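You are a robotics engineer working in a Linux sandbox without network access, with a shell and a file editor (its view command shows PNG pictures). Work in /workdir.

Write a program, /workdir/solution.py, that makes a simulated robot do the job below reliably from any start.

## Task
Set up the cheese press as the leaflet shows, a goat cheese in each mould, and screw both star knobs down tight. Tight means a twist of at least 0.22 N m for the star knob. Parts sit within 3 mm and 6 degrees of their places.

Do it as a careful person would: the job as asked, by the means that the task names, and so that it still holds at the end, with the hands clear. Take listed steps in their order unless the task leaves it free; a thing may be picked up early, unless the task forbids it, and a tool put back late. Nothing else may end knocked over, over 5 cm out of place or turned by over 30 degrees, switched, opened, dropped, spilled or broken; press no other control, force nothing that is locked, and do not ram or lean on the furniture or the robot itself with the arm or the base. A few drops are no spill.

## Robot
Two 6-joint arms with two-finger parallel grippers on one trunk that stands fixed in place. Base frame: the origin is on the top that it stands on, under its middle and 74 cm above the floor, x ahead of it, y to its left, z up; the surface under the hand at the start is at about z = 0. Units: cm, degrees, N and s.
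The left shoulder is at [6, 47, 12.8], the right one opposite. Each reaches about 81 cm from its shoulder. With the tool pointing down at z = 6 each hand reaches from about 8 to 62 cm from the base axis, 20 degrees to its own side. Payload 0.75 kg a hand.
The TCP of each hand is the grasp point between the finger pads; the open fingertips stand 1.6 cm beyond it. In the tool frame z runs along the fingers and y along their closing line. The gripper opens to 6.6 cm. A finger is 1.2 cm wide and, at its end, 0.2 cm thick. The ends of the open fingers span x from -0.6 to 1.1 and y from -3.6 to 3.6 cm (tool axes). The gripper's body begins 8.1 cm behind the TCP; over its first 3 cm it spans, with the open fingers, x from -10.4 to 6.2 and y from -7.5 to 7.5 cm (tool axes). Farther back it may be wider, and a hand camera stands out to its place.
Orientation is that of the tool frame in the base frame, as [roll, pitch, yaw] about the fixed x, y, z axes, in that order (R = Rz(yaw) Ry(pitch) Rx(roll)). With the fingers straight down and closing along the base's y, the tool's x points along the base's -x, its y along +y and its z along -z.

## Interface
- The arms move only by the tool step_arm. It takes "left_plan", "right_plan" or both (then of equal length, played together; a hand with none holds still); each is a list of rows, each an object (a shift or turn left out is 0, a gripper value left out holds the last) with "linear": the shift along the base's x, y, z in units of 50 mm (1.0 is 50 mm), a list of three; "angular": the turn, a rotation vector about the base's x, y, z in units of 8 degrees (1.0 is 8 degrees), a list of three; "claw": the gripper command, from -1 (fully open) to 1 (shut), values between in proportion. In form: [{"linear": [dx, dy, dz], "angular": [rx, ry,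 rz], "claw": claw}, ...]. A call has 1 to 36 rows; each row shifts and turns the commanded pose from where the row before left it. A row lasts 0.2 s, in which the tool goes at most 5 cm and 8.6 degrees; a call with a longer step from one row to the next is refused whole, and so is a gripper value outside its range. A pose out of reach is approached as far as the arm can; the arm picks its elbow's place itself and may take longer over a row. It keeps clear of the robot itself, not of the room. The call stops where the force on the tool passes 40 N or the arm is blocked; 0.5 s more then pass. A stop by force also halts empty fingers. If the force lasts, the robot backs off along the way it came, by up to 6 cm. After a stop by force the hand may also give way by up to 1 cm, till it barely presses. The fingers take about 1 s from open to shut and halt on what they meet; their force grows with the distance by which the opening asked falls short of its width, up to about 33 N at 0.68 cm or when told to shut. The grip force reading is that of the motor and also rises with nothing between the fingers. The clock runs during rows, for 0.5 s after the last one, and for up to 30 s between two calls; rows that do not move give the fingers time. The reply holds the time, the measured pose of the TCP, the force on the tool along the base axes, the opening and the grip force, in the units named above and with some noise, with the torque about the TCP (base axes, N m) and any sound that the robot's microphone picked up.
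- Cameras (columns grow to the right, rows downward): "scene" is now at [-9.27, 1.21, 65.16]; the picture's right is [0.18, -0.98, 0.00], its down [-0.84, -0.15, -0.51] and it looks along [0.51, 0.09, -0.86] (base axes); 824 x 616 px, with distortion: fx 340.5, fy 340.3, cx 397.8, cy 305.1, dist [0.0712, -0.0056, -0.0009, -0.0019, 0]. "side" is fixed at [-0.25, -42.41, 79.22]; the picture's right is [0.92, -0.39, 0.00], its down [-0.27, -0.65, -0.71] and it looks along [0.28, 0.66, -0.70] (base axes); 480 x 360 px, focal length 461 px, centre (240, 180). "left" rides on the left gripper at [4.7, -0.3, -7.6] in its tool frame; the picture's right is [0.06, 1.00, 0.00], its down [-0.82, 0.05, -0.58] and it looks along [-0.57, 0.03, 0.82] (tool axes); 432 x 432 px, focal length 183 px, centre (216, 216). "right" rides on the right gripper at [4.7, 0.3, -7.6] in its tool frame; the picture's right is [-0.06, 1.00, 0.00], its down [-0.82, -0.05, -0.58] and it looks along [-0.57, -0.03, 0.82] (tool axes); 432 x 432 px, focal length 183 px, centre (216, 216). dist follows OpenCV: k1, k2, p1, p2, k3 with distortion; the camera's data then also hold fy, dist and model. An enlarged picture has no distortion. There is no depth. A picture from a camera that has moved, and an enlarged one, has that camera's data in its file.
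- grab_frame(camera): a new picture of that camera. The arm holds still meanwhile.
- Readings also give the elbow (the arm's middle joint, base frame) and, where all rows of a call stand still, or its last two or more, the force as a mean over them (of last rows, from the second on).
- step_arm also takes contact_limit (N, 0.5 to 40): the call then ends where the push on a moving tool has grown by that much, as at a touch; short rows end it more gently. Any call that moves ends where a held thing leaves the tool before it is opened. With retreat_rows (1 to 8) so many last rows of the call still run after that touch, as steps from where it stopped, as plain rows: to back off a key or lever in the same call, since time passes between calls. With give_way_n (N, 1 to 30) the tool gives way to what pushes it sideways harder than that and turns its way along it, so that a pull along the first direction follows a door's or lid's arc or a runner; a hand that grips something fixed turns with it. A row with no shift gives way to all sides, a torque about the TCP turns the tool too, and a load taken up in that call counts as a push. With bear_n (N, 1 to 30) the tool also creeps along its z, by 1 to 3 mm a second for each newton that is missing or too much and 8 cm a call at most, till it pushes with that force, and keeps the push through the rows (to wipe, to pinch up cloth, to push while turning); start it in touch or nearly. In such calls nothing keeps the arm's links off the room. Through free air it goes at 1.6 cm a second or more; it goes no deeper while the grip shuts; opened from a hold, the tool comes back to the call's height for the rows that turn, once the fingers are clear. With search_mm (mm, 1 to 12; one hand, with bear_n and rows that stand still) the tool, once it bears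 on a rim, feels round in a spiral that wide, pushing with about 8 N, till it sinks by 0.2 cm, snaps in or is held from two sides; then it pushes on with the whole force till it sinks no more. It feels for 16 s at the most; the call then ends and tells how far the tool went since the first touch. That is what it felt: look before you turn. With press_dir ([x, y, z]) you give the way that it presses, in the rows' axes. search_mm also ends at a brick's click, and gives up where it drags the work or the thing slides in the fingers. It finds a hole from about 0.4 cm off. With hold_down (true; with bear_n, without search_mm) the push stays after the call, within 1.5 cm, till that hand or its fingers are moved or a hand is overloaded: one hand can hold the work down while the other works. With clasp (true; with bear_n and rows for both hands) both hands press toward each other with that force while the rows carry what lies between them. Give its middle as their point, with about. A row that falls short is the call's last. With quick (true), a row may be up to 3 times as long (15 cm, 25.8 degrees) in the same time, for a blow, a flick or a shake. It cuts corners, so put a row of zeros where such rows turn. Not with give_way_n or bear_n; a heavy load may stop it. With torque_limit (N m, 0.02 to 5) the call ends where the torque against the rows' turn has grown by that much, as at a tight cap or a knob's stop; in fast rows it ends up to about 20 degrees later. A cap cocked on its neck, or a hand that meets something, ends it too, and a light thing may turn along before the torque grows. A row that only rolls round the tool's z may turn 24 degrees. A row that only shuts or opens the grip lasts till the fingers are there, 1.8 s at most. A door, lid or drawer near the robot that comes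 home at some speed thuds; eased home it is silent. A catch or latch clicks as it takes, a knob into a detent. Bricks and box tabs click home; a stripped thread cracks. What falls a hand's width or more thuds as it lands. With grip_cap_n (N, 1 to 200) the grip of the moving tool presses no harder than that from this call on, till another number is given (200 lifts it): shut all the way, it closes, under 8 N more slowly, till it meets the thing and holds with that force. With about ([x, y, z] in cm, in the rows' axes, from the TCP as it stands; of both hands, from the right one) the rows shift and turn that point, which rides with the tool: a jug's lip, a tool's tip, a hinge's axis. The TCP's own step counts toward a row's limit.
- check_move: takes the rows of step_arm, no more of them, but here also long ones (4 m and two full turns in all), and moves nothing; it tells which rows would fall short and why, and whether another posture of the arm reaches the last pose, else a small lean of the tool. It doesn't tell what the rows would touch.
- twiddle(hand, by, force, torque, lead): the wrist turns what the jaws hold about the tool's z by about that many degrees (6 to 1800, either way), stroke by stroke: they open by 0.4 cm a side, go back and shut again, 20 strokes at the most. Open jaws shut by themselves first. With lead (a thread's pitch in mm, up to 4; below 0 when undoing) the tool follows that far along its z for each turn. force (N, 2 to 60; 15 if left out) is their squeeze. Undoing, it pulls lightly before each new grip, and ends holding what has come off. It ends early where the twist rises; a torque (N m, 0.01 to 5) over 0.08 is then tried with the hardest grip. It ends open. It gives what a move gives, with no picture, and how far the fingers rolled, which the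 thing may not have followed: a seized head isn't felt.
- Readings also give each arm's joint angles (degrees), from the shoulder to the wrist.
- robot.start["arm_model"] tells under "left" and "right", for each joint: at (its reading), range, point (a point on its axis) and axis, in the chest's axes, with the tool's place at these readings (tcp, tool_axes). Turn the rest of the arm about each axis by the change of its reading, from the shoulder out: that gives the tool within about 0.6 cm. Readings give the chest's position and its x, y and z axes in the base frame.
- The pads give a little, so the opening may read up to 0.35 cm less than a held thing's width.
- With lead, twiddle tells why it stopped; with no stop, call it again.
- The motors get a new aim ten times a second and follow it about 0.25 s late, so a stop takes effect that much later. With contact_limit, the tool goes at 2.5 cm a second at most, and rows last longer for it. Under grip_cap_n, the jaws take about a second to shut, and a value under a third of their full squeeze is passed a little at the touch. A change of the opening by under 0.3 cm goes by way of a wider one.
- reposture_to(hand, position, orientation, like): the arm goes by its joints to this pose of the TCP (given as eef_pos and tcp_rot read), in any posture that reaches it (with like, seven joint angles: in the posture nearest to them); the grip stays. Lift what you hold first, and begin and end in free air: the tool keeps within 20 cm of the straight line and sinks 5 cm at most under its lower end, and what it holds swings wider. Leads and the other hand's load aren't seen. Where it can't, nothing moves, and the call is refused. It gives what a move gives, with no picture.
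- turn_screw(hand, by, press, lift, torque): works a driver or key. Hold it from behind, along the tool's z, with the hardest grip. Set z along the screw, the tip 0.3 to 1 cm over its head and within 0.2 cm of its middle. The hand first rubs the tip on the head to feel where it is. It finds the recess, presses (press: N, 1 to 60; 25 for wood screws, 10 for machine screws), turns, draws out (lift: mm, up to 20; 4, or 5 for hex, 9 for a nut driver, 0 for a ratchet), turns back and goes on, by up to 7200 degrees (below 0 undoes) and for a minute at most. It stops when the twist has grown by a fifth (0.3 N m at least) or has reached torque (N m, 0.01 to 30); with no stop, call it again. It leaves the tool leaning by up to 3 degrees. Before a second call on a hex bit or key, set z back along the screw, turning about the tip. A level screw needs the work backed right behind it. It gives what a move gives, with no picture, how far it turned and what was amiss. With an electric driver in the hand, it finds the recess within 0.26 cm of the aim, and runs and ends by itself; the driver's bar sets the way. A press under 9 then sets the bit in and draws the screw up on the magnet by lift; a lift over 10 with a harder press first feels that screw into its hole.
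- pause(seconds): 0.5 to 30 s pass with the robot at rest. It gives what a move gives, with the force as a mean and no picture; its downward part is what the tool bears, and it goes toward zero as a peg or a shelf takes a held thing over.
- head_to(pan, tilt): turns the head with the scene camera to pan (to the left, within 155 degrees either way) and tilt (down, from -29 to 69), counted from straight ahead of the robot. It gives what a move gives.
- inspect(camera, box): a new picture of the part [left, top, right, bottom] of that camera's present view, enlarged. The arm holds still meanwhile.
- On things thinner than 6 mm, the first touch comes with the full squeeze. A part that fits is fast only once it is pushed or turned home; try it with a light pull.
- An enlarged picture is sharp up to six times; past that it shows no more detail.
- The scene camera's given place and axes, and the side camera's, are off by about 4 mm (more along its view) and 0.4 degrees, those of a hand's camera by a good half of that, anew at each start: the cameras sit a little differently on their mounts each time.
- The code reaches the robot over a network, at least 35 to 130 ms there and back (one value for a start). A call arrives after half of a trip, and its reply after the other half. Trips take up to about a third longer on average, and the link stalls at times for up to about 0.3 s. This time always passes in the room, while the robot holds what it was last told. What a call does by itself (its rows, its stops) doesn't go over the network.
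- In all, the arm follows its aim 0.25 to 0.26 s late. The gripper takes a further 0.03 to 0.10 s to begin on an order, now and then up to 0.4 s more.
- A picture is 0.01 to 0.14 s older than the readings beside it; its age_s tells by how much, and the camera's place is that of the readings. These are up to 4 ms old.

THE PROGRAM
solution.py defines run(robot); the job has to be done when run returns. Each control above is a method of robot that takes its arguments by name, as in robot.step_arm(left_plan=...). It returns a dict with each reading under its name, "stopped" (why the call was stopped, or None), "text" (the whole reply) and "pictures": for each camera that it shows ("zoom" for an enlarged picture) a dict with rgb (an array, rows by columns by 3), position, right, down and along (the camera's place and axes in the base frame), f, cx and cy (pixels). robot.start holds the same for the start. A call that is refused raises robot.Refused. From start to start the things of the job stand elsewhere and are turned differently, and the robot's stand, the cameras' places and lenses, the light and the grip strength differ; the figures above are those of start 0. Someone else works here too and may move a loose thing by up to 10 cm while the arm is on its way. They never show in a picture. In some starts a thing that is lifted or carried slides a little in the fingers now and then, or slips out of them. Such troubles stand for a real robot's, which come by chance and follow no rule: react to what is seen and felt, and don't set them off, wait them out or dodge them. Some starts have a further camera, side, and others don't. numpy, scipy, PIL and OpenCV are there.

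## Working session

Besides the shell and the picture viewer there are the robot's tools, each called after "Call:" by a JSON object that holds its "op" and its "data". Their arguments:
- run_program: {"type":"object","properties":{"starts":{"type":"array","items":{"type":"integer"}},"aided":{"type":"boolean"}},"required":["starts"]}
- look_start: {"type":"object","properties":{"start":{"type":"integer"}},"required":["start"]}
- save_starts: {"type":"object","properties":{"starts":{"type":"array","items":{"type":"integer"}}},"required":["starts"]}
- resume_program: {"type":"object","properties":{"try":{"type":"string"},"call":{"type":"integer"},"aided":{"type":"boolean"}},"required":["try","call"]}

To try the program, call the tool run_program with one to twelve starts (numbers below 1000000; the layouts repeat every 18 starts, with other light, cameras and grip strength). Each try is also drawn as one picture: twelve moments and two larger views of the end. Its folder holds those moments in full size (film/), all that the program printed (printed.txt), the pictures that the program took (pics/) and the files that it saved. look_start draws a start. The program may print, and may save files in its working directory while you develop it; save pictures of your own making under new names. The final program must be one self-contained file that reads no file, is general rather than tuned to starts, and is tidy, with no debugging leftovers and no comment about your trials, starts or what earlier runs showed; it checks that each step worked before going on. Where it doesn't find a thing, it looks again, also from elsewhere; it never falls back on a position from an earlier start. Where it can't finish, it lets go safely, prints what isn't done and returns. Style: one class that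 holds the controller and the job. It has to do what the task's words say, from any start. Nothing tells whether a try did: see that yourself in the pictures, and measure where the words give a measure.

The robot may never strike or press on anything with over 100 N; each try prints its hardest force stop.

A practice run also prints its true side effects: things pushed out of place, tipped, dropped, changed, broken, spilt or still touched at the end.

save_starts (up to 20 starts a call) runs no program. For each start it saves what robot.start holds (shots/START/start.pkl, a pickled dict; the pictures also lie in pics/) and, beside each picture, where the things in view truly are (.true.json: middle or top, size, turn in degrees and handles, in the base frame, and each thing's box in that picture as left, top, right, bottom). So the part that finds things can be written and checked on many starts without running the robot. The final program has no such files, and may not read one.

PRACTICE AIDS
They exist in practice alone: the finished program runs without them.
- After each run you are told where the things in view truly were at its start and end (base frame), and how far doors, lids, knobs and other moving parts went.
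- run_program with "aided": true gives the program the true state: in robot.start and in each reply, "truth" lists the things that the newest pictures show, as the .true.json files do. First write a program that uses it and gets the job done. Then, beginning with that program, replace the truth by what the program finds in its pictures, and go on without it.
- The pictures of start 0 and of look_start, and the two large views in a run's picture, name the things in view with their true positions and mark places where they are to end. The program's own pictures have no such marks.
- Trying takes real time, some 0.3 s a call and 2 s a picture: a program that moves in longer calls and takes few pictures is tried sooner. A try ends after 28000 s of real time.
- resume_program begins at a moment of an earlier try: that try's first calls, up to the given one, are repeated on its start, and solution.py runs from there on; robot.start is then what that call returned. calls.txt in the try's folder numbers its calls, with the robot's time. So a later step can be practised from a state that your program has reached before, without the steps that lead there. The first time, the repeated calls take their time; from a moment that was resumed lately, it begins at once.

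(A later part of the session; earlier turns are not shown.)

```bash
cd /workdir; for s in 126 130; do echo == $s; grep -v " steer \| lower " runs/027_start$s/log.txt | cut -c1-200 | sed -n '/DROP/,$p' | head -90; done
```

```text
== 126
  35   52 DROP follower [38.91 10.2   7.93]
  37   56 MISHAP the follower has slipped out of the fingers
Trouble: the follower has slipped out of the fingers.
  44   71    press [-0.   -0.    0.    0.    0.   -0.01] [ 0.01  0.   -0.   -0.    0.01  0.  ] 0.99 0.85
  49   71    stray follower 0.76 [35.5  12.7   1.55] [-0.76  0.55 -0.35]
  49   71 survey {} bas(19.7,5.5):0.85 pla(33.9,-1.8):0.98 bar(46.0,4.4):0.94 boa(30.6,36.3):0.67 mou(10.8,29.1):0.93 mou(28.8,26.6):0.94 mou(36.2,24.7):0.78 che(38.6,36.1):0.96 che(30.6,36.3):1.00 ch
  50   83 ======== checkpoint follower
  53   89    look left [ 0.15  0.2   0.02  0.2  -0.2  -0.03] [0.86] col:0.87 col:0.98 col:1.00 kno:0.92 kno:0.58 spr:0.92 spr:0.87 mou:0.65 bar:1.00 pla:0.82 bas:0.36
  53   89    stray follower 0.7 [35.48 12.7   1.58] [-0.73  0.56 -0.39]
  57  100    look left [ 0.04  0.03  0.07 -0.1   0.19 -0.11] [0.9] [ 0.04 -0.02 -0.   -2.63  1.75  0.1 ] *fol:0.67 col:0.83 col:0.94 col:0.95 col:0.82 kno:0.87 spr:0.87 spr:0.98 bar:0.97 pla:0.96 bas:
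  58  103 ======== checkpoint follower
  58  103 MISHAP no follower can be brought to its place
Trouble: no follower can be brought to its place.
  63  112    press [-0. -0.  0.  0.  0.  0.] [ 0.01  0.   -0.   -0.    0.01  0.  ] 0.99 0.85
  63  112 survey {} bas(19.7,5.4):0.85 pla(33.9,-1.8):0.98 bar(46.0,4.4):0.93 boa(30.6,36.3):0.62 mou(10.8,29.1):0.94 mou(28.8,26.6):0.94 mou(36.2,24.7):0.78 che(38.6,36.1):0.99 che(30.6,36.3):1.00 ch
  64  114 ======== checkpoint follower
  67  121    look left [-0.07  0.04  0.01  0.01  0.17 -0.04] [0.78] col:0.88 col:1.00 kno:0.94 spr:0.00 mou:0.83 mou:0.58 bar:0.98 pla:0.95
  67  121    stray follower 0.72 [35.43 12.73  1.58] [-0.73  0.55 -0.39]
  71  134    look left [ 0.04  0.05  0.02 -0.1  -0.27  0.16] [0.83] [ 0.08 -0.02 -0.03 -0.24 -0.95  2.03] *fol:0.84 col:1.00 col:0.91 col:1.00 col:0.92 kno:0.90 spr:0.00 spr:1.00 bar:0.76 pla:0.95 bas
  72  136 ======== checkpoint follower
  72  136 clear knob [31.73 14.01] [ 10. -11.]
  75  141    look left [ 0.06  0.07 -0.03  0.26  0.07 -0.1 ] [0.76] [ 0.07  0.03  0.    0.    0.   -0.09] *kno:0.80 col:1.00 col:0.88 col:1.00 spr:0.00 mou:0.67 mou:0.72 bar:1.00 pla:0.99 bas:0.67
  78  142    look left [ 0.04  0.01 -0.07  0.07 -0.21 -0.04] [0.84] [-0.04  0.01  0.    0.    0.   -0.18] *kno:0.73 col:1.00 col:0.92 col:1.00 mou:0.70 bar:1.00 pla:0.95 bas:0.93
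  88  152   gripped knob 3.54 32.7
  91  154     in hand [ 0.04 -0.   -0.05  0.02 -1.19  0.08] 0.66 76
  93  160     in hand [-0.01  0.01  0.03 -0.01  0.46 -0.04] 1.0 37
  93  160    look left [-0.06  0.01 -0.05  0.01  0.02  0.01] [0.75] bas:0.83
  96  161     in hand [ 0.    0.   -0.01 -0.11 -0.28 -0.11] 0.92 76
  96  161    look left [-0.    0.02 -0.01  0.02  0.   -0.01] [0.61] bas:0.69
 104  166     in hand [-0.    0.   -0.   -0.   -0.03 -0.08] 0.91 77
 104  166   sunk knob (0, 0, 0) z 0.0 left 0.25
 108  170    look left [-0.01  0.01 -0.02  0.05  0.03 -0.07] [0.92] [ 0.05 -0.02  0.21 -1.02 -0.55  0.13] *kno:0.93 bas:0.77
 108  170   examine knob False free 0.93 dz 0.21 tilt 1.2 seated 0.94 [0.08 0.03]
 109  172 ======== checkpoint follower
 110  174     via 7 0 False
 110  174     via 7 0 False
 110  174     via 7 45 True
 112  180    look left [-0.06  0.01  0.06  0.04  0.16  0.01] [0.78] col:1.00 col:0.82 col:0.89 spr:0.00 spr:0.83 mou:0.95 mou:0.56 bar:0.97 pla:0.99
 112  180    stray follower 0.83 [35.38 12.55  1.57] [-0.7   0.59 -0.39]
 116  192    look left [ 0.04  0.03  0.05 -0.12 -0.23  0.13] [0.7] [ 0.06  0.   -0.04  0.14 -0.    1.78] *fol:0.79 col:0.97 col:0.92 kno:0.69 spr:0.00 mou:0.65 mou:0.46 bar:0.93 pla:0.92 bas:0.78
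 117  194 ======== checkpoint follower
 117  194 clear spring [37.09 16.55] [ 7. 13.]
 120  198    look left [-0.01  0.03 -0.   -0.1  -0.1  -0.04] [0.75] [-0.2 -0.1  0.   0.   0.   0. ] *spr:0.00 spr:0.85 mou:0.71 mou:0.35 bar:0.97 pla:0.98 bas:0.56
 120  198 MISHAP the spring is not where it was
Trouble: the spring is not where it was.
 125  207    press [-0.    0.    0.    0.    0.   -0.02] [ 0.  0. -0. -0.  0.  0.] 0.99 0.85
 125  207    gone spring [37.09 16.55  0.  ] 0.0
 125  207 survey {} bas(19.6,5.5):0.85 pla(33.9,-1.8):0.97 bar(46.0,4.4):0.92 boa(30.6,36.3):0.58 mou(10.8,29.1):0.93 mou(28.8,26.6):0.94 mou(36.2,24.7):0.79 che(38.6,36.1):0.99 che(30.6,36.3):1.00 ch
 126  209 ======== checkpoint follower
 129  216    look left [-0.06  0.05 -0.08 -0.17 -0.09 -0.17] [0.83] spr:0.91 col:0.87 col:0.96 col:0.82 kno:0.79 spr:0.75 mou:0.85 mou:0.93 bar:1.00 pla:0.92 bas:0.83
 129  216    stray follower 0.89 [35.36 12.56  1.57] [-0.71  0.59 -0.39]
 133  228    look left [ 0.04  0.04  0.    0.11 -0.4   0.06] [0.83] [ 0.1   0.04 -0.09  0.21  0.51 -0.13] *fol:0.77 spr:0.99 col:0.97 col:0.99 col:0.96 spr:0.92 mou:0.74 bar:0.99 pla:0.88 bas:0.57
 134  230 ======== checkpoint follower
 134  230 MISHAP no follower can be brought to its place
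Trouble: no follower can be brought to its place.
 139  240    press [-0.   -0.    0.    0.    0.    0.01] [ 0.    0.   -0.    0.    0.01 -0.  ] 0.99 0.87
 139  240 survey {} bas(19.6,5.4):0.87 pla(33.9,-1.8):0.97 bar(46.0,4.4):0.94 boa(30.6,36.3):0.65 mou(10.8,29.1):0.92 mou(28.8,26.6):0.93 mou(36.2,24.7):0.79 che(38.6,36.0):0.98 che(30.6,36.3):1.00 ch
 140  242 ======== checkpoint follower
 143  248    look left [-0.03 -0.03  0.12 -0.13  0.32  0.21] [0.91] spr:0.86 col:1.00 col:0.91 col:0.94 spr:0.94 bar:0.98 pla:0.95 bas:0.39
 143  248    stray follower 0.78 [35.38 12.53  1.57] [-0.71  0.59 -0.39]
 147  262    look left [-0.09  0.02  0.02  0.2  -0.02  0.02] [0.86] [-0.08  0.03 -0.01  2.76 -1.59  1.77] *fol:0.68 spr:0.90 col:1.00 col:0.97 spr:1.00 mou:0.77 bar:0.91 pla:0.93
 148  264 ======== checkpoint follower
 148  264 clear collar [40.48  9.41] [ 7. 13.]
 151  270    look left [ 0.02 -0.03 -0.05  0.16  0.12 -0.14] [0.86] [0.05 0.02 0.   0.   0.   0.  ] *col:0.94 spr:0.92 spr:0.93 bar:0.94 pla:0.98
 155  272    look left [-0.01  0.   -0.04  0.03 -0.02  0.05] [0.88] [-0.01 -0.01  0.    0.    0.    0.  ] *col:0.86 spr:0.86 spr:0.87 bar:1.00 pla:0.89
 163  280   gripped collar 2.52 18.3
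 166  282     in hand [ 0.07  0.01  0.04  0.02 -1.67  0.  ] 0.91 90
 168  287     in hand [-0.03  0.    0.07  0.01 -0.25  0.  ] 0.91 44
 168  287    look left [ 0.02 -0.01 -0.08  0.2  -0.76 -0.06] [0.41, 0.43] kno:0.68 pla:0.31 bas:0.51
 171  289     in hand [ 0.01 -0.   -0.04  0.02 -0.1   0.  ] 0.96 90
 171  289    look left [-0.    0.   -0.02  0.08 -0.22  0.04] [0.35, 0.36] kno:0.70 pla:0.21 bas:0.43
 175  291     in hand [-0.    0.    0.    0.06 -0.34  0.  ] 0.85 91
 175  291   sunk collar (0, 0, 0) z 0.1 left 0.02
 179  295    look left [-0.01 -0.03 -0.01  0.   -0.06  0.04] [0.52] [ 0.06  0.03 -0.02 -0.71 -1.04 -0.02] *col:0.98 kno:0.70 pla:0.34 bas:0.94
 179  295   examine collar False free 0.98 dz -0.02 tilt 1.3 seated 0.98 [-0.01 -0.01]
 180  297 ======== checkpoint follower
 183  303    look left [ 0.06 -0.01  0.02 -0.42 -0.26  0.14] [0.81] spr:0.90 spr:0.87 bar:0.98 pla:0.90 bas:0.69
 183  303    stray follower 0.67 [35.49 12.55  1.57] [-0.74  0.54 -0.39]
 187  318    look left [-0.14  0.    0.03  0.23  0.15  0.07] [0.83] [-0.13 -0.05 -0.02  3.97 -2.43  0.67] *fol:0.65 spr:0.74 col:1.00 spr:0.79 mou:0.80 mou:0.74 bar:0.93 pla:0.92
 188  320 ======== checkpoint follower
 188  320 clear spring [42.28 16.53] [28.   2.5]
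 191  327    look left [ 0.04 -0.02 -0.05 -0.12 -0.03  0.05] [0.78] [-0.09  0.01  0.    0.    0.    0.  ] *spr:0.96 kno:0.67 spr:0.73 mou:0.97 bar:0.98
 194  329    look left [-0.04 -0.01  0.02 -0.04  0.2   0.03] [0.88] [0.02 0.   0.   0.   0.   0.  ] *spr:0.89 kno:0.70 spr:0.72 mou:1.00 bar:0.89
 205  340   gripped spring 1.77 12.2
 208  341     in hand [ 0.05  0.   -0.01 -0.29 -0.87 -0.  ] 0.85 41
 210  347     in hand [-0.01  0.    0.01 -0.26 -0.54 -0.  ] 0.95 19
 210  347    look left [ 0.05  0.    0.    0.11  0.11 -0.04] [0.58] col:0.87 kno:0.05 mou:0.40 mou:0.85 bar:0.81 pla:1.00 bas:1.00
 213  348     in hand [ 0.01  0.01 -0.02 -0.41 -0.04 -0.01] 0.97 41
 213  348    look left [-0.   -0.   -0.    0.    0.03  0.07] [0.62] col:0.90 kno:0.17 mou:0.32 mou:0.75 bar:0.74 pla:0.95 bas:0.98
 220  353     in hand [-0.05  0.03 -0.01 -0.42  0.68 -0.  ] 0.89 41
== 130
  36   48 DROP knob [ 9.94 23.99 14.39]
  38   51 MISHAP the knob has slipped out of the fingers
Trouble: the knob has slipped out of the fingers.
  45   69    press [-0.02  0.01  0.    0.    0.   -0.01] [-0.02 -0.01  0.    0.01  0.01 -0.  ] 0.99 0.86
  50   69    stray knob 0.47 [10.91 15.71  2.07] [0.96 0.05 0.27]
  50   69 survey {'knob': 1} bas(18.0,2.5):0.86 pla(31.0,-5.8):0.98 bar(47.0,3.9):0.99 boa(26.4,35.5):0.63 mou(18.1,23.3):0.86 mou(29.2,26.1):0.90 mou(36.8,26.4):0.80 che(34.5,35.4):0.99 che(26.5,35.5
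  51   79 ======== checkpoint knob
  54   85 mount right [ 0.11 -0.38  0.12  0.    0.    0.  ] 0.96
  55   85    look right [ 0.   -0.09 -0.08  2.08  2.17  0.07] [0.83] col:0.95 col:0.90 mou:0.57 bar:1.00 pla:0.89 bas:0.86
  58   89    look right [ 0.04 -0.04 -0.02 -0.01 -0.   -0.22] [0.74] mou:0.56 boa:0.97 bar:0.96 pla:0.84 bas:0.74
  58   89    stray knob 0.47 [ 21.2  -13.04   4.2 ] [ 0.04 -1.   -0.08]
  62  106    look left [0.01 0.25 0.1  0.25 0.11 0.03] [0.87] che:0.98 che:0.97 mou:0.92 mou:0.93 mou:0.96 boa:1.00 bar:1.00 pla:0.91 bas:0.80
  62  106    stray knob 0.77 [17.57 27.44  1.9 ] [-0.    0.99 -0.13]
  66  116    look left [ 0.16  0.09 -0.15  0.07  0.    0.05] [0.81] [ 0.07  0.04 -0.46 14.25  2.69 -1.07] *kno:0.54 col:0.95 spr:0.83 spr:1.00 che:0.96 che:0.98 mou:0.85 mou:0.89 boa:1.00 bar:1.00 pla
  67  118 ======== checkpoint knob
  69  118    press [-0.01 -0.02  0.    0.    0.   -0.  ] [-0. -0. -0. -0. -0. -0.] 0.99 0.92
  69  118 MISHAP no knob can be brought to its place
Trouble: no knob can be brought to its place.
  74  132    press [-0.01  0.01  0.    0.    0.    0.01] [-0.01 -0.    0.    0.01  0.01 -0.  ] 0.99 0.86
  74  132    gone knob [17.64 26.29  1.6 ] 0.45
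  79  132    stray knob 0.57 [10.99 15.66  1.76] [0.96 0.05 0.26]
  79  132 survey {} bas(18.0,2.5):0.86 pla(31.0,-5.8):0.98 bar(47.0,3.9):0.99 boa(26.4,35.5):0.63 mou(18.1,23.3):0.85 mou(29.2,26.1):0.90 mou(36.8,26.4):0.79 che(34.4,35.4):0.99 che(26.5,35.5):0.97 ch
  80  143 ======== checkpoint knob
  84  154    look left [ 0.09  0.2   0.13 -0.03  0.02  0.05] [0.8] mou:0.93 bas:0.85
  84  154    stray knob 0.1 [17.69 22.16  1.21] [-0.32 -0.81  0.49]
  89  173    look right [-0.13  0.01 -0.02 -0.15 -0.11  0.25] [0.79] mou:0.59 boa:1.00 bar:0.92 pla:0.92 bas:0.84
  89  173    stray knob 0.69 [ 18.85 -13.36   4.32] [ 0.09 -1.   -0.01]
  93  182    look right [ 0.07 -0.01  0.04  0.04 -0.19  0.1 ] [0.74] [ -0.11  -0.34   0.1   15.05 -30.71  -5.67] *kno:0.63 mou:0.73 mou:0.66 mou:0.42 boa:0.94 bar:0.89 pla:0.97 bas:0.72
  94  184 ======== checkpoint knob
  96  184    press [-0.01 -0.01  0.    0.    0.   -0.01] [-0.01 -0.    0.   -0.   -0.   -0.  ] 0.99 0.95
  96  184 way out knob right cost 5.9 [ 18.7  -13.67   4.99] [-0. -6.  0.] [ 0.    0.5  -0.87]
  99  195    look right [-0.29  0.02  0.15 -0.06  0.   -0.14] [0.87] [  0.06  -0.89  -0.17  11.49 -47.34 -14.55] *kno:0.70 col:0.89 col:1.00 col:0.94 bar:0.92 pla:0.95 bas:0.33
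 106  206   slid [-0.11 -6.12 -3.34] [4.0, 6.9, -2.5]
 110  212    press [ 0.32 -0.09  0.    0.    0.    1.25] [-0. -0.  0.  0.  0. -0.] 0.98 0.84
 115  212    stray knob 0.47 [17.78 27.8   1.24] [-0.36  0.68  0.64]
 115  212 survey {'knob': 1} bas(18.3,2.4):0.84 pla(31.0,-5.8):0.98 bar(47.0,3.9):0.99 boa(26.4,35.5):0.63 mou(18.1,23.3):0.85 mou(29.2,26.1):0.90 mou(36.8,26.4):0.80 che(34.4,35.4):0.99 che(26.4,35.5
 116  222 ======== checkpoint knob
 119  229    look right [ 0.03 -0.02 -0.05 -0.16 -0.08  0.25] [0.86] bar:1.00 pla:0.89 bas:0.85
 119  229    stray knob 0.49 [ 16.9  -14.55   1.92] [-0.06  0.99 -0.11]
 123  247    look left [-0.07 -0.08  0.01  0.04  0.07  0.03] [0.85] mou:0.78 mou:0.93 mou:0.94 bar:0.97 pla:0.94 bas:0.80
 123  247    stray knob 0.45 [17.52 27.4   1.94] [ 0.    1.   -0.07]
 129  258    stray knob 0.52 [17.66 27.7   1.52] [-0.36  0.68  0.63]
 132  279    look right [ 0.15 -0.13  0.13  0.23  0.07  0.12] [0.88] col:1.00 col:0.92 col:0.94 mou:0.67 bar:0.99 pla:0.98 bas:0.76
 132  279    stray knob 0.13 [ 45.95 -10.57   1.99] [-1.    0.01 -0.1 ]
 136  292    look left [-0.02 -0.04 -0.06 -0.11 -0.03 -0.02] [0.91] col:0.97 col:0.97 col:0.95 col:0.98 spr:0.96 spr:0.96 mou:0.72 bar:0.97 pla:0.95 bas:0.88
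 136  292    stray knob 0.47 [34.1  23.82  1.37] [0.46 0.71 0.53]
 139  301    look left [-0.04 -0.01  0.01  0.05 -0.01 -0.09] [0.86] col:0.89 spr:0.85 spr:0.88 che:0.96 che:0.98 che:0.94 mou:0.84 mou:0.97 boa:1.00 bar:0.95 pla:0.92 bas:0.62
 139  301    stray knob 0.57 [17.65 27.58  2.02] [0.01 0.99 0.15]
 143  309    look left [ 0.05  0.01 -0.05  0.07 -0.01  0.1 ] [0.85] [ 0.08 -0.05 -0.24 -1.1  17.55  8.19] *kno:0.59 col:1.00 spr:0.77 spr:0.91 fol:1.00 che:0.99 mou:0.85 mou:0.81 mou:0.94 boa:1.00 bar
 144  311 ======== checkpoint knob
 146  311    press [-0.   -0.01  0.    0.    0.   -0.04] [-0.   -0.    0.   -0.01 -0.    0.  ] 0.98 0.94
 146  311 MISHAP no knob can be brought to its place
Trouble: no knob can be brought to its place.
 151  326    press [0.01 0.01 0.   0.   0.   0.04] [ 0. -0.  0.  0.  0. -0.] 0.98 0.86
 151  326    gone knob [17.72 26.34  1.6 ] 0.45
 156  326    stray knob 0.41 [12.37 -6.99  1.99] [0.96 0.06 0.28]
 156  326 survey {'knob': 1} bas(18.3,2.4):0.86 pla(31.0,-5.8):0.98 bar(47.0,3.9):0.99 boa(26.4,35.5):0.60 mou(18.1,23.3):0.85 mou(29.2,26.1):0.90 mou(36.8,26.4):0.80 che(34.4,35.4):0.99 che(26.4,35.5
 157  334 ======== checkpoint knob
 160  341    look right [-0.01  0.03  0.08 -0.24  0.06  0.15] [0.88] bar:0.99 pla:0.90 bas:0.88
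 160  341    stray knob 0.61 [ 21.56 -14.39   2.04] [-0.05  1.   -0.03]
 164  350    look right [ 0.22 -0.17  0.01  0.09  0.08 -0.07] [0.75] [ 0.32 -0.49 -0.78 22.62  0.02 -2.65] *kno:0.40 col:0.88 mou:0.71 mou:0.58 boa:0.92 pla:0.96 bas:0.87
 164  350 MISHAP the knob is not where it was expected
Trouble: the knob is not where it was expected.
 169  360    press [-0.01  0.    0.    0.    0.   -0.01] [-0.01 -0.    0.    0.    0.    0.  ] 0.98 0.86
 174  360    stray knob 0.43 [17.71 27.78  1.29] [-0.3   0.68  0.67]
 174  360 survey {'knob': 1} bas(18.3,2.4):0.86 pla(31.0,-5.8):0.98 bar(47.0,3.9):0.99 boa(26.4,35.5):0.62 mou(18.1,23.3):0.85 mou(29.2,26.1):0.90 mou(36.8,26.4):0.81 che(34.4,35.4):0.99 che(26.4,35.5
 175  370 ======== checkpoint knob
 178  376    look right [-0.02 -0.03 -0.02  0.07  0.08  0.07] [0.85] mou:0.76 bar:1.00 pla:0.90 bas:0.88
 178  376    stray knob 0.57 [ 19.37 -13.21   4.41] [-0.01 -1.    0.09]
 182  386    look right [ 0.03  0.02 -0.03  0.05  0.04 -0.02] [0.77] [ -0.    -0.47  -0.29  17.9  -10.85   3.52] *kno:0.65 col:1.00 col:0.83 mou:0.75 mou:0.57 boa:0.91 pla:0.95 bas:0.78
 183  388 ======== checkpoint knob
 185  388    press [-0.01 -0.01  0.    0.    0.   -0.05] [-0. -0.  0. -0. -0.  0.] 0.99 0.93
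 185  388 way out knob right cost 9.2 [ 19.46 -13.66   4.6 ] [-0. -6.  0.] [ 0.47  0.47 -0.74]
 188  401    look right [-0.05  0.03  0.01  0.03 -0.18 -0.2 ] [0.79] [ -0.07  -0.36  -0.39   8.64 -22.54  -9.74] *kno:0.62 col:0.87 col:0.96 mou:0.46 boa:0.94 bar:0.82 pla:0.93 bas:0.87
 195  412   slid [-0.27 -6.06 -3.95] [0.6, 8.8, -1.7]
 199  419    press [ 0.05 -0.    0.    0.    0.    0.22] [-0.    0.    0.    0.    0.   -0.01] 0.98 0.87
 204  419    stray knob 0.52 [17.79 27.77  1.31] [-0.34  0.67  0.66]
 204  419 survey {'knob': 1} bas(18.3,2.4):0.87 pla(30.9,-5.8):0.98 bar(47.0,3.9):0.99 boa(26.4,35.5):0.60 mou(18.1,23.3):0.85 mou(29.2,26.1):0.90 mou(36.8,26.4):0.80 che(34.4,35.4):0.99 che(26.4,35.5
 205  431 ======== checkpoint knob
END 205 430.8
```

```bash
cd /workdir; sed -n 1,420p src/c_job.py
```

```text
# ---------------------------------------------------------------- the job

WANTED = dict(base=1, plate=1, bar=1, board=1, mould=3, cheese=3, follower=3, spring=2, knob=2, collar=4)
PARK = {'left': (30, 49, 28), 'right': (32, -40, 28)}
OVERVIEWS = {'left': [(28, 26, 25), (24, 36, 24), (34, 22, 24)], 'right': [(27, -10, 25), (22, -16, 25), (32, -16, 24)]}
HEAD_POSES = [(12, 56), (2, 61), (22, 51)]
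MIDDLE_AIMS = [(30, 31, 3), (30, -3, 3)]
OUTER_AIMS = [(8, 20, 0), (8, -16, 0), (32, -30, 0), (50, 45, 0), (50, -15, 0)]
SEARCH_PLACES = [(32, -6, 4), (32, 12, 4), (22, 26, 4), (11, 10, 4), (14, -14, 4), (42, 28, 4), (30, 42, 4), (40, -18, 4)]
# Offsets along and across the press, and turns, with which a part is offered to its slot.
OFFERS = [(0, 0, 0), (0, 0, 0), (0, 0.12, 0), (0, -0.12, 0), (0.12, 0, 0), (-0.12, 0, 0), (0, 0, 0.4), (0, 0, -0.4),
          (0.15, 0.15, 0), (-0.15, -0.15, 0), (0.15, -0.15, 0), (-0.15, 0.15, 0)]
# Where a knob touches its rod, as a distance and a direction from the rod's middle: first on the rim, then ring by ring.
PROBES = [(0.45, 90), (0, 0), *((0.18, a) for a in (180, 120, 240, 0, 60, 300)), (0, 0), *((0.34, a) for a in range(0, 360, 33))]
SWEEP, PITCH, TIGHT = 165, 0.125, 0.32
PATIENCE = 14


class Mishap(Exception):
    """A step didn't go as planned."""


def new_slot(kind, on, T, mouth=0.0, drop=0.1):
    """A place for a part, on another one or on the table. It is entered at the height mouth, and let go at drop."""
    return Record(kind=kind, on=on, T=T, mouth=mouth, drop=drop, part=None, turns=0.0, stops=0)


def new_slots():
    """The leaflet's steps in their order."""
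    base = new_slot('base', None, pose())
    plate = new_slot('plate', base, pose((0, 0, 2.4)), 0.6)
    moulds = [new_slot('mould', plate, pose((k * POCKET_X, 0, 0.42)), 0.68) for k in (1, 0, -1)]
    slots = [base, plate] + moulds
    slots += [new_slot('cheese', mould, pose((0, 0, 0.4)), 5.2) for mould in moulds]
    slots += [new_slot('follower', mould, pose((0, 0, 4.2)), 1.4, 0.2) for mould in moulds]
    z = 11.0
    for kind, thickness in (('bar', 1.6), ('collar', 0.8), ('spring', 3.6), ('collar', 0.8)):
        slots += [new_slot(kind, base, pose((k * ROD_X, 0, z)), ROD_TOP - z) for k in ((0,) if kind == 'bar' else (1, -1))]
        z += thickness
    return slots + [new_slot('knob', base, pose((k * ROD_X, 0, ROD_TOP))) for k in (1, -1)]


def seat_of(slot):
    return slot.on.part.T @ slot.T if slot.on else slot.T


def over_seat(slot, turn, z, offer=(0, 0, 0)):
    """The pose of a part that is turned against its seat and offered to it at a height."""
    return seat_of(slot) @ pose((*offer[:2], z), (0, 0, offer[2])) @ turn


def drop_for(slot, grip):
    """How far over its seat a part is let go: the fingertips stay clear of the seat, and of a mould's rim."""
    return max(slot.drop, 0.2 - fingertips(grip, slot.kind)[:, 2].min() + slot.mouth * (slot.kind == 'cheese'))


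def rise_for(part, grip):
    """How far above its grip the hand is when the fingertips are just clear of the part."""
    points = part_points(part.kind)
    return put(part.T, points[np.abs(points[:, 0]) < 5])[:, 2].max() + 0.7 - fingertips(part.T @ grip, part.kind)[:, 2].min()


class CheesePress:
    """Moves the arms, keeps track of the parts and builds the press."""

    def __init__(self, robot):
        self.robot = robot
        self.arms = [new_arm(name, robot.start['arm_model'][name], robot.start['chest position']) for name in PARK]
        self.slots = new_slots()
        self.parts = []
        self.fixtures = [new_part('turret', pose((*arm.shoulder[:2], 0))) for arm in self.arms] + [new_part('trunk', pose())]
        self.head = self.head_doubt = None
        self.tries, self.ghosts, self.vain_searches, self.dead_ends = [], [], [], 0
        self.note(robot.start)

    # ------------------------------------------------------------ what is where

    def standing(self):
        return [p for p in self.parts if p.state != 'held']

    def obstacles(self, but=()):
        return [p for p in self.standing() + self.fixtures if all(p is not other for other in but)]

    def press_parts(self):
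        return [p for p in self.parts if p.state in ('anchor', 'set')]

    def missing(self):
        return {kind: n - sum(p.kind == kind for p in self.parts) for kind, n in WANTED.items()}

    def glimpsed(self, kind):
        """The stray parts of a kind that no hand has looked at closely."""
        return [p for p in self.parts if p.kind == kind and p.state == 'stray' and not p.checked]

    def forget(self, part):
        self.parts = [p for p in self.parts if p is not part]

    def open_slots(self):
        """The empty slots of the leaflet's present step."""
        for _, step in itertools.groupby(self.slots, lambda slot: slot.kind):
            empty = [slot for slot in step if not slot.part]
            if empty:
                return empty
        return []

    def left_to_do(self):
        return ([f'a {slot.kind} is not in its place' for slot in self.slots if not slot.part]
                + ['a knob is not tight' for slot in self.slots[-2:] if slot.stops < 2])

    # ------------------------------------------------------------ moving

    def note(self, reply):
        """Takes over the readings of a reply."""
        for arm in self.arms:
            tool = pose(reply[arm.name + '_eef_pos'])
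            tool[:3, :3] = Rotation.from_euler('xyz', reply[arm.name + '_tcp_rot'], degrees=True).as_matrix()
            rough = np.array(reply[arm.name + '_joint angles'])[JOINTS]
            fine = joints_for(arm, tool, rough, as_read=True)
            arm.q = rough if fine is None else fine
            arm.opening = reply[arm.name + '_opening']
            if arm.held and arm.opening < GRIPS[arm.held.kind][0] - 0.8:
                self.forget(arm.held)
                arm.held = None
            if arm.held:
                arm.held.T = true_pose(arm) @ inv(arm.grip)
        return reply

    def step(self, arm, rows, **options):
        """Plays rows; tells whether they ran to their end. Only a limit on the torque may stop them."""
        held = arm.held
        stopped = self.note(self.robot.step_arm(**{arm.name + '_plan': rows}, **options))['stopped']
        if stopped:
            arm.lead = play_of(arm, arm.q)[1]
        if held and not arm.held:
            raise Mishap(f'the {held.kind} has slipped out of the fingers')
        if stopped and not ('torque_limit' in options and 'torque' in stopped):
            raise Mishap(f'the {arm.name} arm was stopped: {stopped}')
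        return not stopped

    def play(self, arm, path):
        """Leads the arm through these joint readings; the commands allow for the joints' friction and sag.

        It gives by how much the joints stay behind beyond their friction.
        """
        half, sag = play_of(arm, arm.q)
        q, lead = arm.q, arm.lead
        last, rows = chain(arm, q + lead - sag)[0], []
        for target in path:
            half, sag = play_of(arm, target)
            q, lead = target, np.clip(np.clip(lead, -half, half) + (target - q) * half / 0.04, -half, half)
            aim = chain(arm, q + lead - sag)[0]
            way = gap(last, aim)
            n = int(max(norm(way[:3]) / 3.5, norm(way[3:]) / 8)) + 1
            rows += [{'linear': (way[:3] / 5 / n).tolist(), 'angular': (way[3:] / 8 / n).tolist()}] * n
            last = aim
        q0, lead0 = arm.q, arm.lead  # DBG
        for k in range(0, len(rows), 36):
            self.step(arm, rows[k:k + 36])
        self.record(arm, q0, lead0, q, lead, len(rows), False)  # DBG
        lead = q + lead - arm.q
        arm.lead = np.clip(lead, -half, half)
        return lead - arm.lead

    def line(self, arm, goal):
        """The joint readings along the straight way to a pose, as far as the arm reaches."""
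        start, path = true_pose(arm), [arm.q]
        way = gap(start, goal)
        n = int(max(norm(way[:3]) / 1.2, norm(way[3:]) / 6)) + 1
        for k in range(1, n + 1):
            q = joints_for(arm, moved(start, way * k / n), path[-1])
            if q is None:
                break
            path.append(q)
        return path[1:] or path

    def steer(self, arm, goal, within=0.15):
        """Goes straight to a pose, and corrects till the fingers, or what they hold, are that near their places."""
        points = np.array([(0, y * arm.opening / 2, TIP) for y in (-1, 1)])
        if arm.held:
            points = put(inv(arm.grip), rims(SHAPES[arm.held.kind][0]))
        for k in range(9):
            now = true_pose(arm)
            miss = max(np.linalg.norm((put(goal, points) - put(now, points)) * (1, 1, 0.5), axis=1).max(),
                       0.07 * norm(gap(now, goal)[3:]))
            if miss < within * (1 + 0.15 * k) or k == 8:
                break
            self.play(arm, self.line(arm, goal))
        self.log('    steer', k, 'miss %.2f' % miss)  # DBG
        if miss > within + 0.4:
            raise Mishap(f'the {arm.name} hand does not get to its place')

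    def lower(self, arm, goal, pace):
        """Lowers the hand in short steps to a pose, and eases off where something holds it up. It gives the height left."""
        left = true_pose(arm)[2, 3] - goal[2, 3]
        for z in np.linspace(left, 0, int(abs(left) / pace) + 2)[1:]:
            behind = 0
            for _ in range(2):
                behind += self.play(arm, self.line(arm, shifted(goal, (0, 0, z))))
                left = true_pose(arm)[2, 3] - goal[2, 3]
                self.log('      lower %.2f' % z, gap(shifted(goal, (0, 0, z)), true_pose(arm)), self.robot.last[arm.name + '_contact_force'])  # DBG
                if not 0.15 < left - z < 0.4:
                    break
            if left - z > 0.15:
                arm.lead += behind
                self.play(arm, [arm.q])
                break
        return left

    def rise(self, arm, by):
        self.play(arm, self.line(arm, shifted(true_pose(arm), (0, 0, by))))

    def route(self, arm, start, end):
        """Joint readings that lead from start to end over all that lies between; None if the arm can't rise so far."""
        bulk = hand_points(arm.opening)
        if arm.held:
            bulk = np.vstack([bulk, put(inv(arm.grip), part_points(arm.held.kind))])
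        postures = np.linspace(start, end, int((np.abs(end - start) / (3, 3, 3, 6, 6, 7)).max()) + 3)
        tools = [true_pose(arm, q) for q in postures]
        points = np.array([np.vstack([put(T, bulk), forearm(arm, q)]) for T, q in zip(tools, postures)])
        need = np.pad(lifts(points, self.obstacles(), 1.5), 1)
        heights = arch(np.max([need[:-2], need[1:-1], need[2:]], 0))
        up, down = (np.linspace(0, h, int(h / 1.5) + 2)[1:] if h else [] for h in heights[[0, -1]])
        stops = [(0, h) for h in up] + list(enumerate(heights)) + [(-1, heights[-1] - h) for h in [0, *down]]
        path = []
        for k, h in stops:
            path.append(joints_for(arm, shifted(tools[k], (0, 0, h)), postures[k]) if h else postures[k])
            if path[-1] is None:
                return None
        return path

    def travel(self, arm, goal):
        """Takes the hand through free air to a pose."""
        end = posture_at(arm, goal)
        if end is None:
            raise Mishap(f'the {arm.name} arm is at the end of its reach')
        path = self.route(arm, arm.q, end)
        ends = [(true_pose(arm), arm.q), (goal, end)]
        for far, angle, (T, q) in itertools.product((7, 14), range(0, 360, 45), ends):
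            if path:
                break
            via = joints_for(arm, shifted(T, put(pose(turn=(0, 0, angle)), (far, 0, 0))), q)
            legs = via is not None and (self.route(arm, arm.q, via), self.route(arm, via, end))
            path = legs and all(legs) and legs[0] + legs[1]
            self.log('    via', far, angle, bool(path))  # DBG
        if not path:
            raise Mishap(f'no way is free for the {arm.name} arm')
        self.play(arm, path)

    def park(self, arm):
        if norm(true_pose(arm)[:3, 3] - PARK[arm.name]) > 4:
            self.travel(arm, facing_down(PARK[arm.name], 0))

    def ready(self, arm):
        """Gets the other arm out of this one's way, and has this one learn its errors if it hasn't yet."""
        for other in self.arms:
            if other is not arm:
                self.park(other)
        if not arm.calibrated:
            self.calibrate(arm)

    def set_gape(self, arm, opening):
        arm.shut = False
        self.step(arm, [{'claw': 1 - 2 * min(opening / OPEN, 1)}])

    def grab(self, arm, kind, force):
        """Shuts the fingers; tells whether they have met a thing as wide as this kind."""
        arm.shut = True
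        self.step(arm, [{'claw': 1}] + [{}] * 3, grip_cap_n=force)
        self.log('  gripped', kind, arm.opening, self.robot.last[arm.name + '_finger_force'])  # DBG
        return -0.6 < arm.opening - GRIPS[kind][0] < 0.25

    # ------------------------------------------------------------ seeing with the head

    def picture(self, camera, middle, size):
        box = [round(float(m + side * s / 2)) for side in (-1, 1) for m, s in zip(middle, size)]
        return new_view(self.robot.inspect(camera=camera, box=box)['pictures']['zoom'])

    def head_views(self, aims, zoom=2.9):
        """Enlarged pictures around these places, without what the arms and the leaflet cover."""
        size = np.array(self.head.free.shape[::-1])
        half = size / zoom / 2
        views = [self.picture('scene', np.clip(project(self.head, aim), half, size - half), 2 * half) for aim in aims]
        for view in views:
            view.T = self.head.T
            mask_fixtures(view, self.fixtures)
            for arm in self.arms:
                mask_arm(view, arm)
        return views

    def find_press(self):
        """Finds the leaflet, the base and the parts, and corrects the pose of the head's camera by them."""
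        for arm in self.arms:
            self.park(arm)
        for pan, tilt in HEAD_POSES:
            self.note(self.robot.head_to(pan=pan, tilt=tilt))
            self.head = new_view(self.robot.grab_frame(camera='scene')['pictures']['scene'])
            views = self.head_views(MIDDLE_AIMS)
            sheet = find_leaflet(views)
            leaflet = new_part('leaflet', upright(sheet.T, sheet.T[:3, 3]))
            for view in views if sheet.score > 0.5 else ():
                mask_fixtures(view, [leaflet])
            parts = find_parts(views, WANTED, [], 0.45)
            base = next((p for p in parts if p.kind == 'base'), None)
            if base:
                break
        else:
            raise Mishap('the base is not to be seen')
        foot = project(views[0], leaflet.T[:3, 3])
        for reaches in ((7, 5, 4), (3, 2)):
            fit(views, [(p, on_table(p.kind, 0.5)) for p in parts], parts, spread((0, 0, 0.6), (0.4, 0.4, 0)), reaches)
        self.head.T, self.head_doubt = views[0].T, spread(0.3, 0.25)
        leaflet.T[:3, 3] = on_level(views[0], foot, 0)
        if sheet.score <= 0.5:
            leaflet.T[0, 3] = max(put(p.T, part_points(p.kind))[:, 0].max() for p in parts) + 1.3
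        base.T = pose(base.T[:3, 3], (0, 0, wrap(yaw_of(base.T) + 90, 180) - 90))
        base.state, self.slots[0].part, self.parts = 'anchor', base, parts
        self.fixtures.append(leaflet)
        self.log('leaflet', leaflet.T[:2, 3], round(sheet.score, 2))  # DBG
        self.track_press(self.press_views(ROD_TOP))
        self.survey()

    def press_views(self, top):
        """Close views of both ends of the press, up to this height."""
        return self.head_views(put(self.slots[0].part.T, [(k * 0.8 * ROD_X, 0, top / 2 + 1) for k in (-1, 1)]), 5)

    def track_press(self, views):
        """Follows the press, which may slide on the table, and refines the pose of the head's camera by it."""
        base, press = self.slots[0].part, self.press_parts()

        def carry(motion):
            for part in press:
                part.T = motion @ part.T
        before, eye = base.T, self.head.T  # DBG
        motion, match = search(views, press, self.parts, (1.5, 1.5, 0, 0, 0, 6), base.T[:3, 3], 1500, 3)
        if match < 0.3:
            for found in find_parts(views, {'base': 1}, [], 0.45):
                turn = wrap(yaw_of(found.T) - yaw_of(base.T), 180)
                motion = pose(found.T[:3, 3], (0, 0, turn)) @ pose(-base.T[:3, 3])
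        carry(motion)
        start = base.T
        doubt = fit(views, [(base, on_table('base', 0.2))], self.parts, self.head_doubt, (6, 4, 3, 2))[0]
        motion, base.T = base.T @ inv(start), start
        self.log('   press', gap(before, motion @ start), gap(eye, views[0].T), round(match, 2), round(base.score, 2))  # DBG
        if base.score < 0.3:
            raise Mishap('the base is not to be seen')
        carry(motion)
        self.head.T, self.head_doubt = views[0].T, doubt + spread(0.01, 0.01)
        self.draw(views, press)  # DBG

    def survey(self):
        """Takes stock with the head's camera: follows the press and the parts, and looks for those that are gone."""
        for arm in self.arms:
            self.park(arm)
        views = self.head_views(MIDDLE_AIMS)
        self.track_press(views)
        for part in [p for p in self.parts if p.state in ('loose', 'stray')]:
            seen = new_part(part.kind, part.T)
            doubt = on_table(part.kind, 0.3) if part.state == 'loose' else spread(0.1, 1)
            fit(views, [(seen, doubt)], [seen if p is part else p for p in self.parts], reaches=(5, 4, 3, 2))
            if seen.shown > 15 and seen.score < (0.4 if part.kind == 'board' or part.checked else 0.55):
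                self.log('   gone', part.kind, part.T[:3, 3], round(seen.score, 2))  # DBG
                self.forget(part)
            elif seen.shown > 15 and part.state == 'loose':
                part.T, part.score = seen.T, seen.score
        self.find_standing(views, GRIPS)
        if any(self.missing()[kind] for kind in GRIPS):
            self.find_standing(self.head_views(OUTER_AIMS), GRIPS)
        for kind in GRIPS:
            self.find_lying(views, kind)
        self.log('survey', {k: n for k, n in self.missing().items() if n}, ' '.join('%s(%.1f,%.1f):%.2f' % (p.kind[:3] + '?' * (p.state == 'stray'), *p.T[:2, 3], p.score) for p in self.parts if p.state != 'set'))  # DBG
        self.draw(views, self.parts)  # DBG

    def find_standing(self, views, kinds):
        """Adds the missing parts of these kinds that the views show standing on the table or the board."""
        wanted = {kind: n for kind, n in self.missing().items() if kind in (*kinds, 'board')}
        self.parts += find_parts(views, wanted, self.standing(), 0.72)

    def find_lying(self, views, kind, hints=()):
        """Adds the missing parts of a kind that the views show in any way; after vain searches, fainter sightings count."""
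        seats = [shifted(seat_of(s), (0, 0, z)) for s in self.open_slots() if s.kind == kind for z in (0, s.mouth)]
        while self.missing()[kind]:
            part, merit = find_stray(views, kind, self.standing(), seats, hints, self.ghosts)
            self.log('   stray', kind, round(merit, 2), *([middle_of(part), part.T[:3, 2]] if part else []))  # DBG
            if merit < max(0.56 - 0.1 * self.vain_searches.count(kind), 0.3):
                break
            self.parts.append(part)

    def look_from_head(self, arm):
        """Corrects the hand's pose by how the head's camera shows the long part that it holds over the press."""
        part = arm.held
        views = self.press_views(part.T[2, 3])
        self.track_press(views)
        arm.doubt[14:, 14:] += spread(0.12, 0.25)
        expected = expect(arm, inv(arm.grip))
        part.T = expected.T
        part.T = search(views, [part], self.parts, (0.9, 0.9, 0, 0, 0, 2), part.T[:3, 3], 1500, 2)[0] @ part.T
        off = np.r_[np.zeros(6), gap(expected.T, part.T)]
        doubt = fit(views, [(part, expected.doubt)], self.parts, reaches=(7, 5, 3, 2), off=off)[1]
        self.log('   head', gap(expected.T, part.T), round(part.score, 2), round(part.shown))  # DBG
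        self.draw(views, [part])  # DBG
        if part.score > 0.45:
            learn(arm, expected, part.T, doubt)
        part.T = true_pose(arm) @ inv(arm.grip)

    # ------------------------------------------------------------ seeing with a hand

    def hand_views(self, arm, aim=None):
        """The hand camera's whole picture and an enlarged part around the aim, with the tool's frame as their world."""
        views = [self.picture(arm.name, (216, 216), (432, 432))]
        if arm.mount is None:
            arm.mount = inv(chain(arm, arm.q)[0]) @ views[0].T
        views[0].T = arm.mount
        if aim is not None:
            middle = np.clip(project(views[0], put(inv(true_pose(arm)), aim)), 80, 352)
            views.append(self.picture(arm.name, middle, (160, 160)))
            views[1].T = arm.mount
        return views

    def calibrate(self, arm):
```

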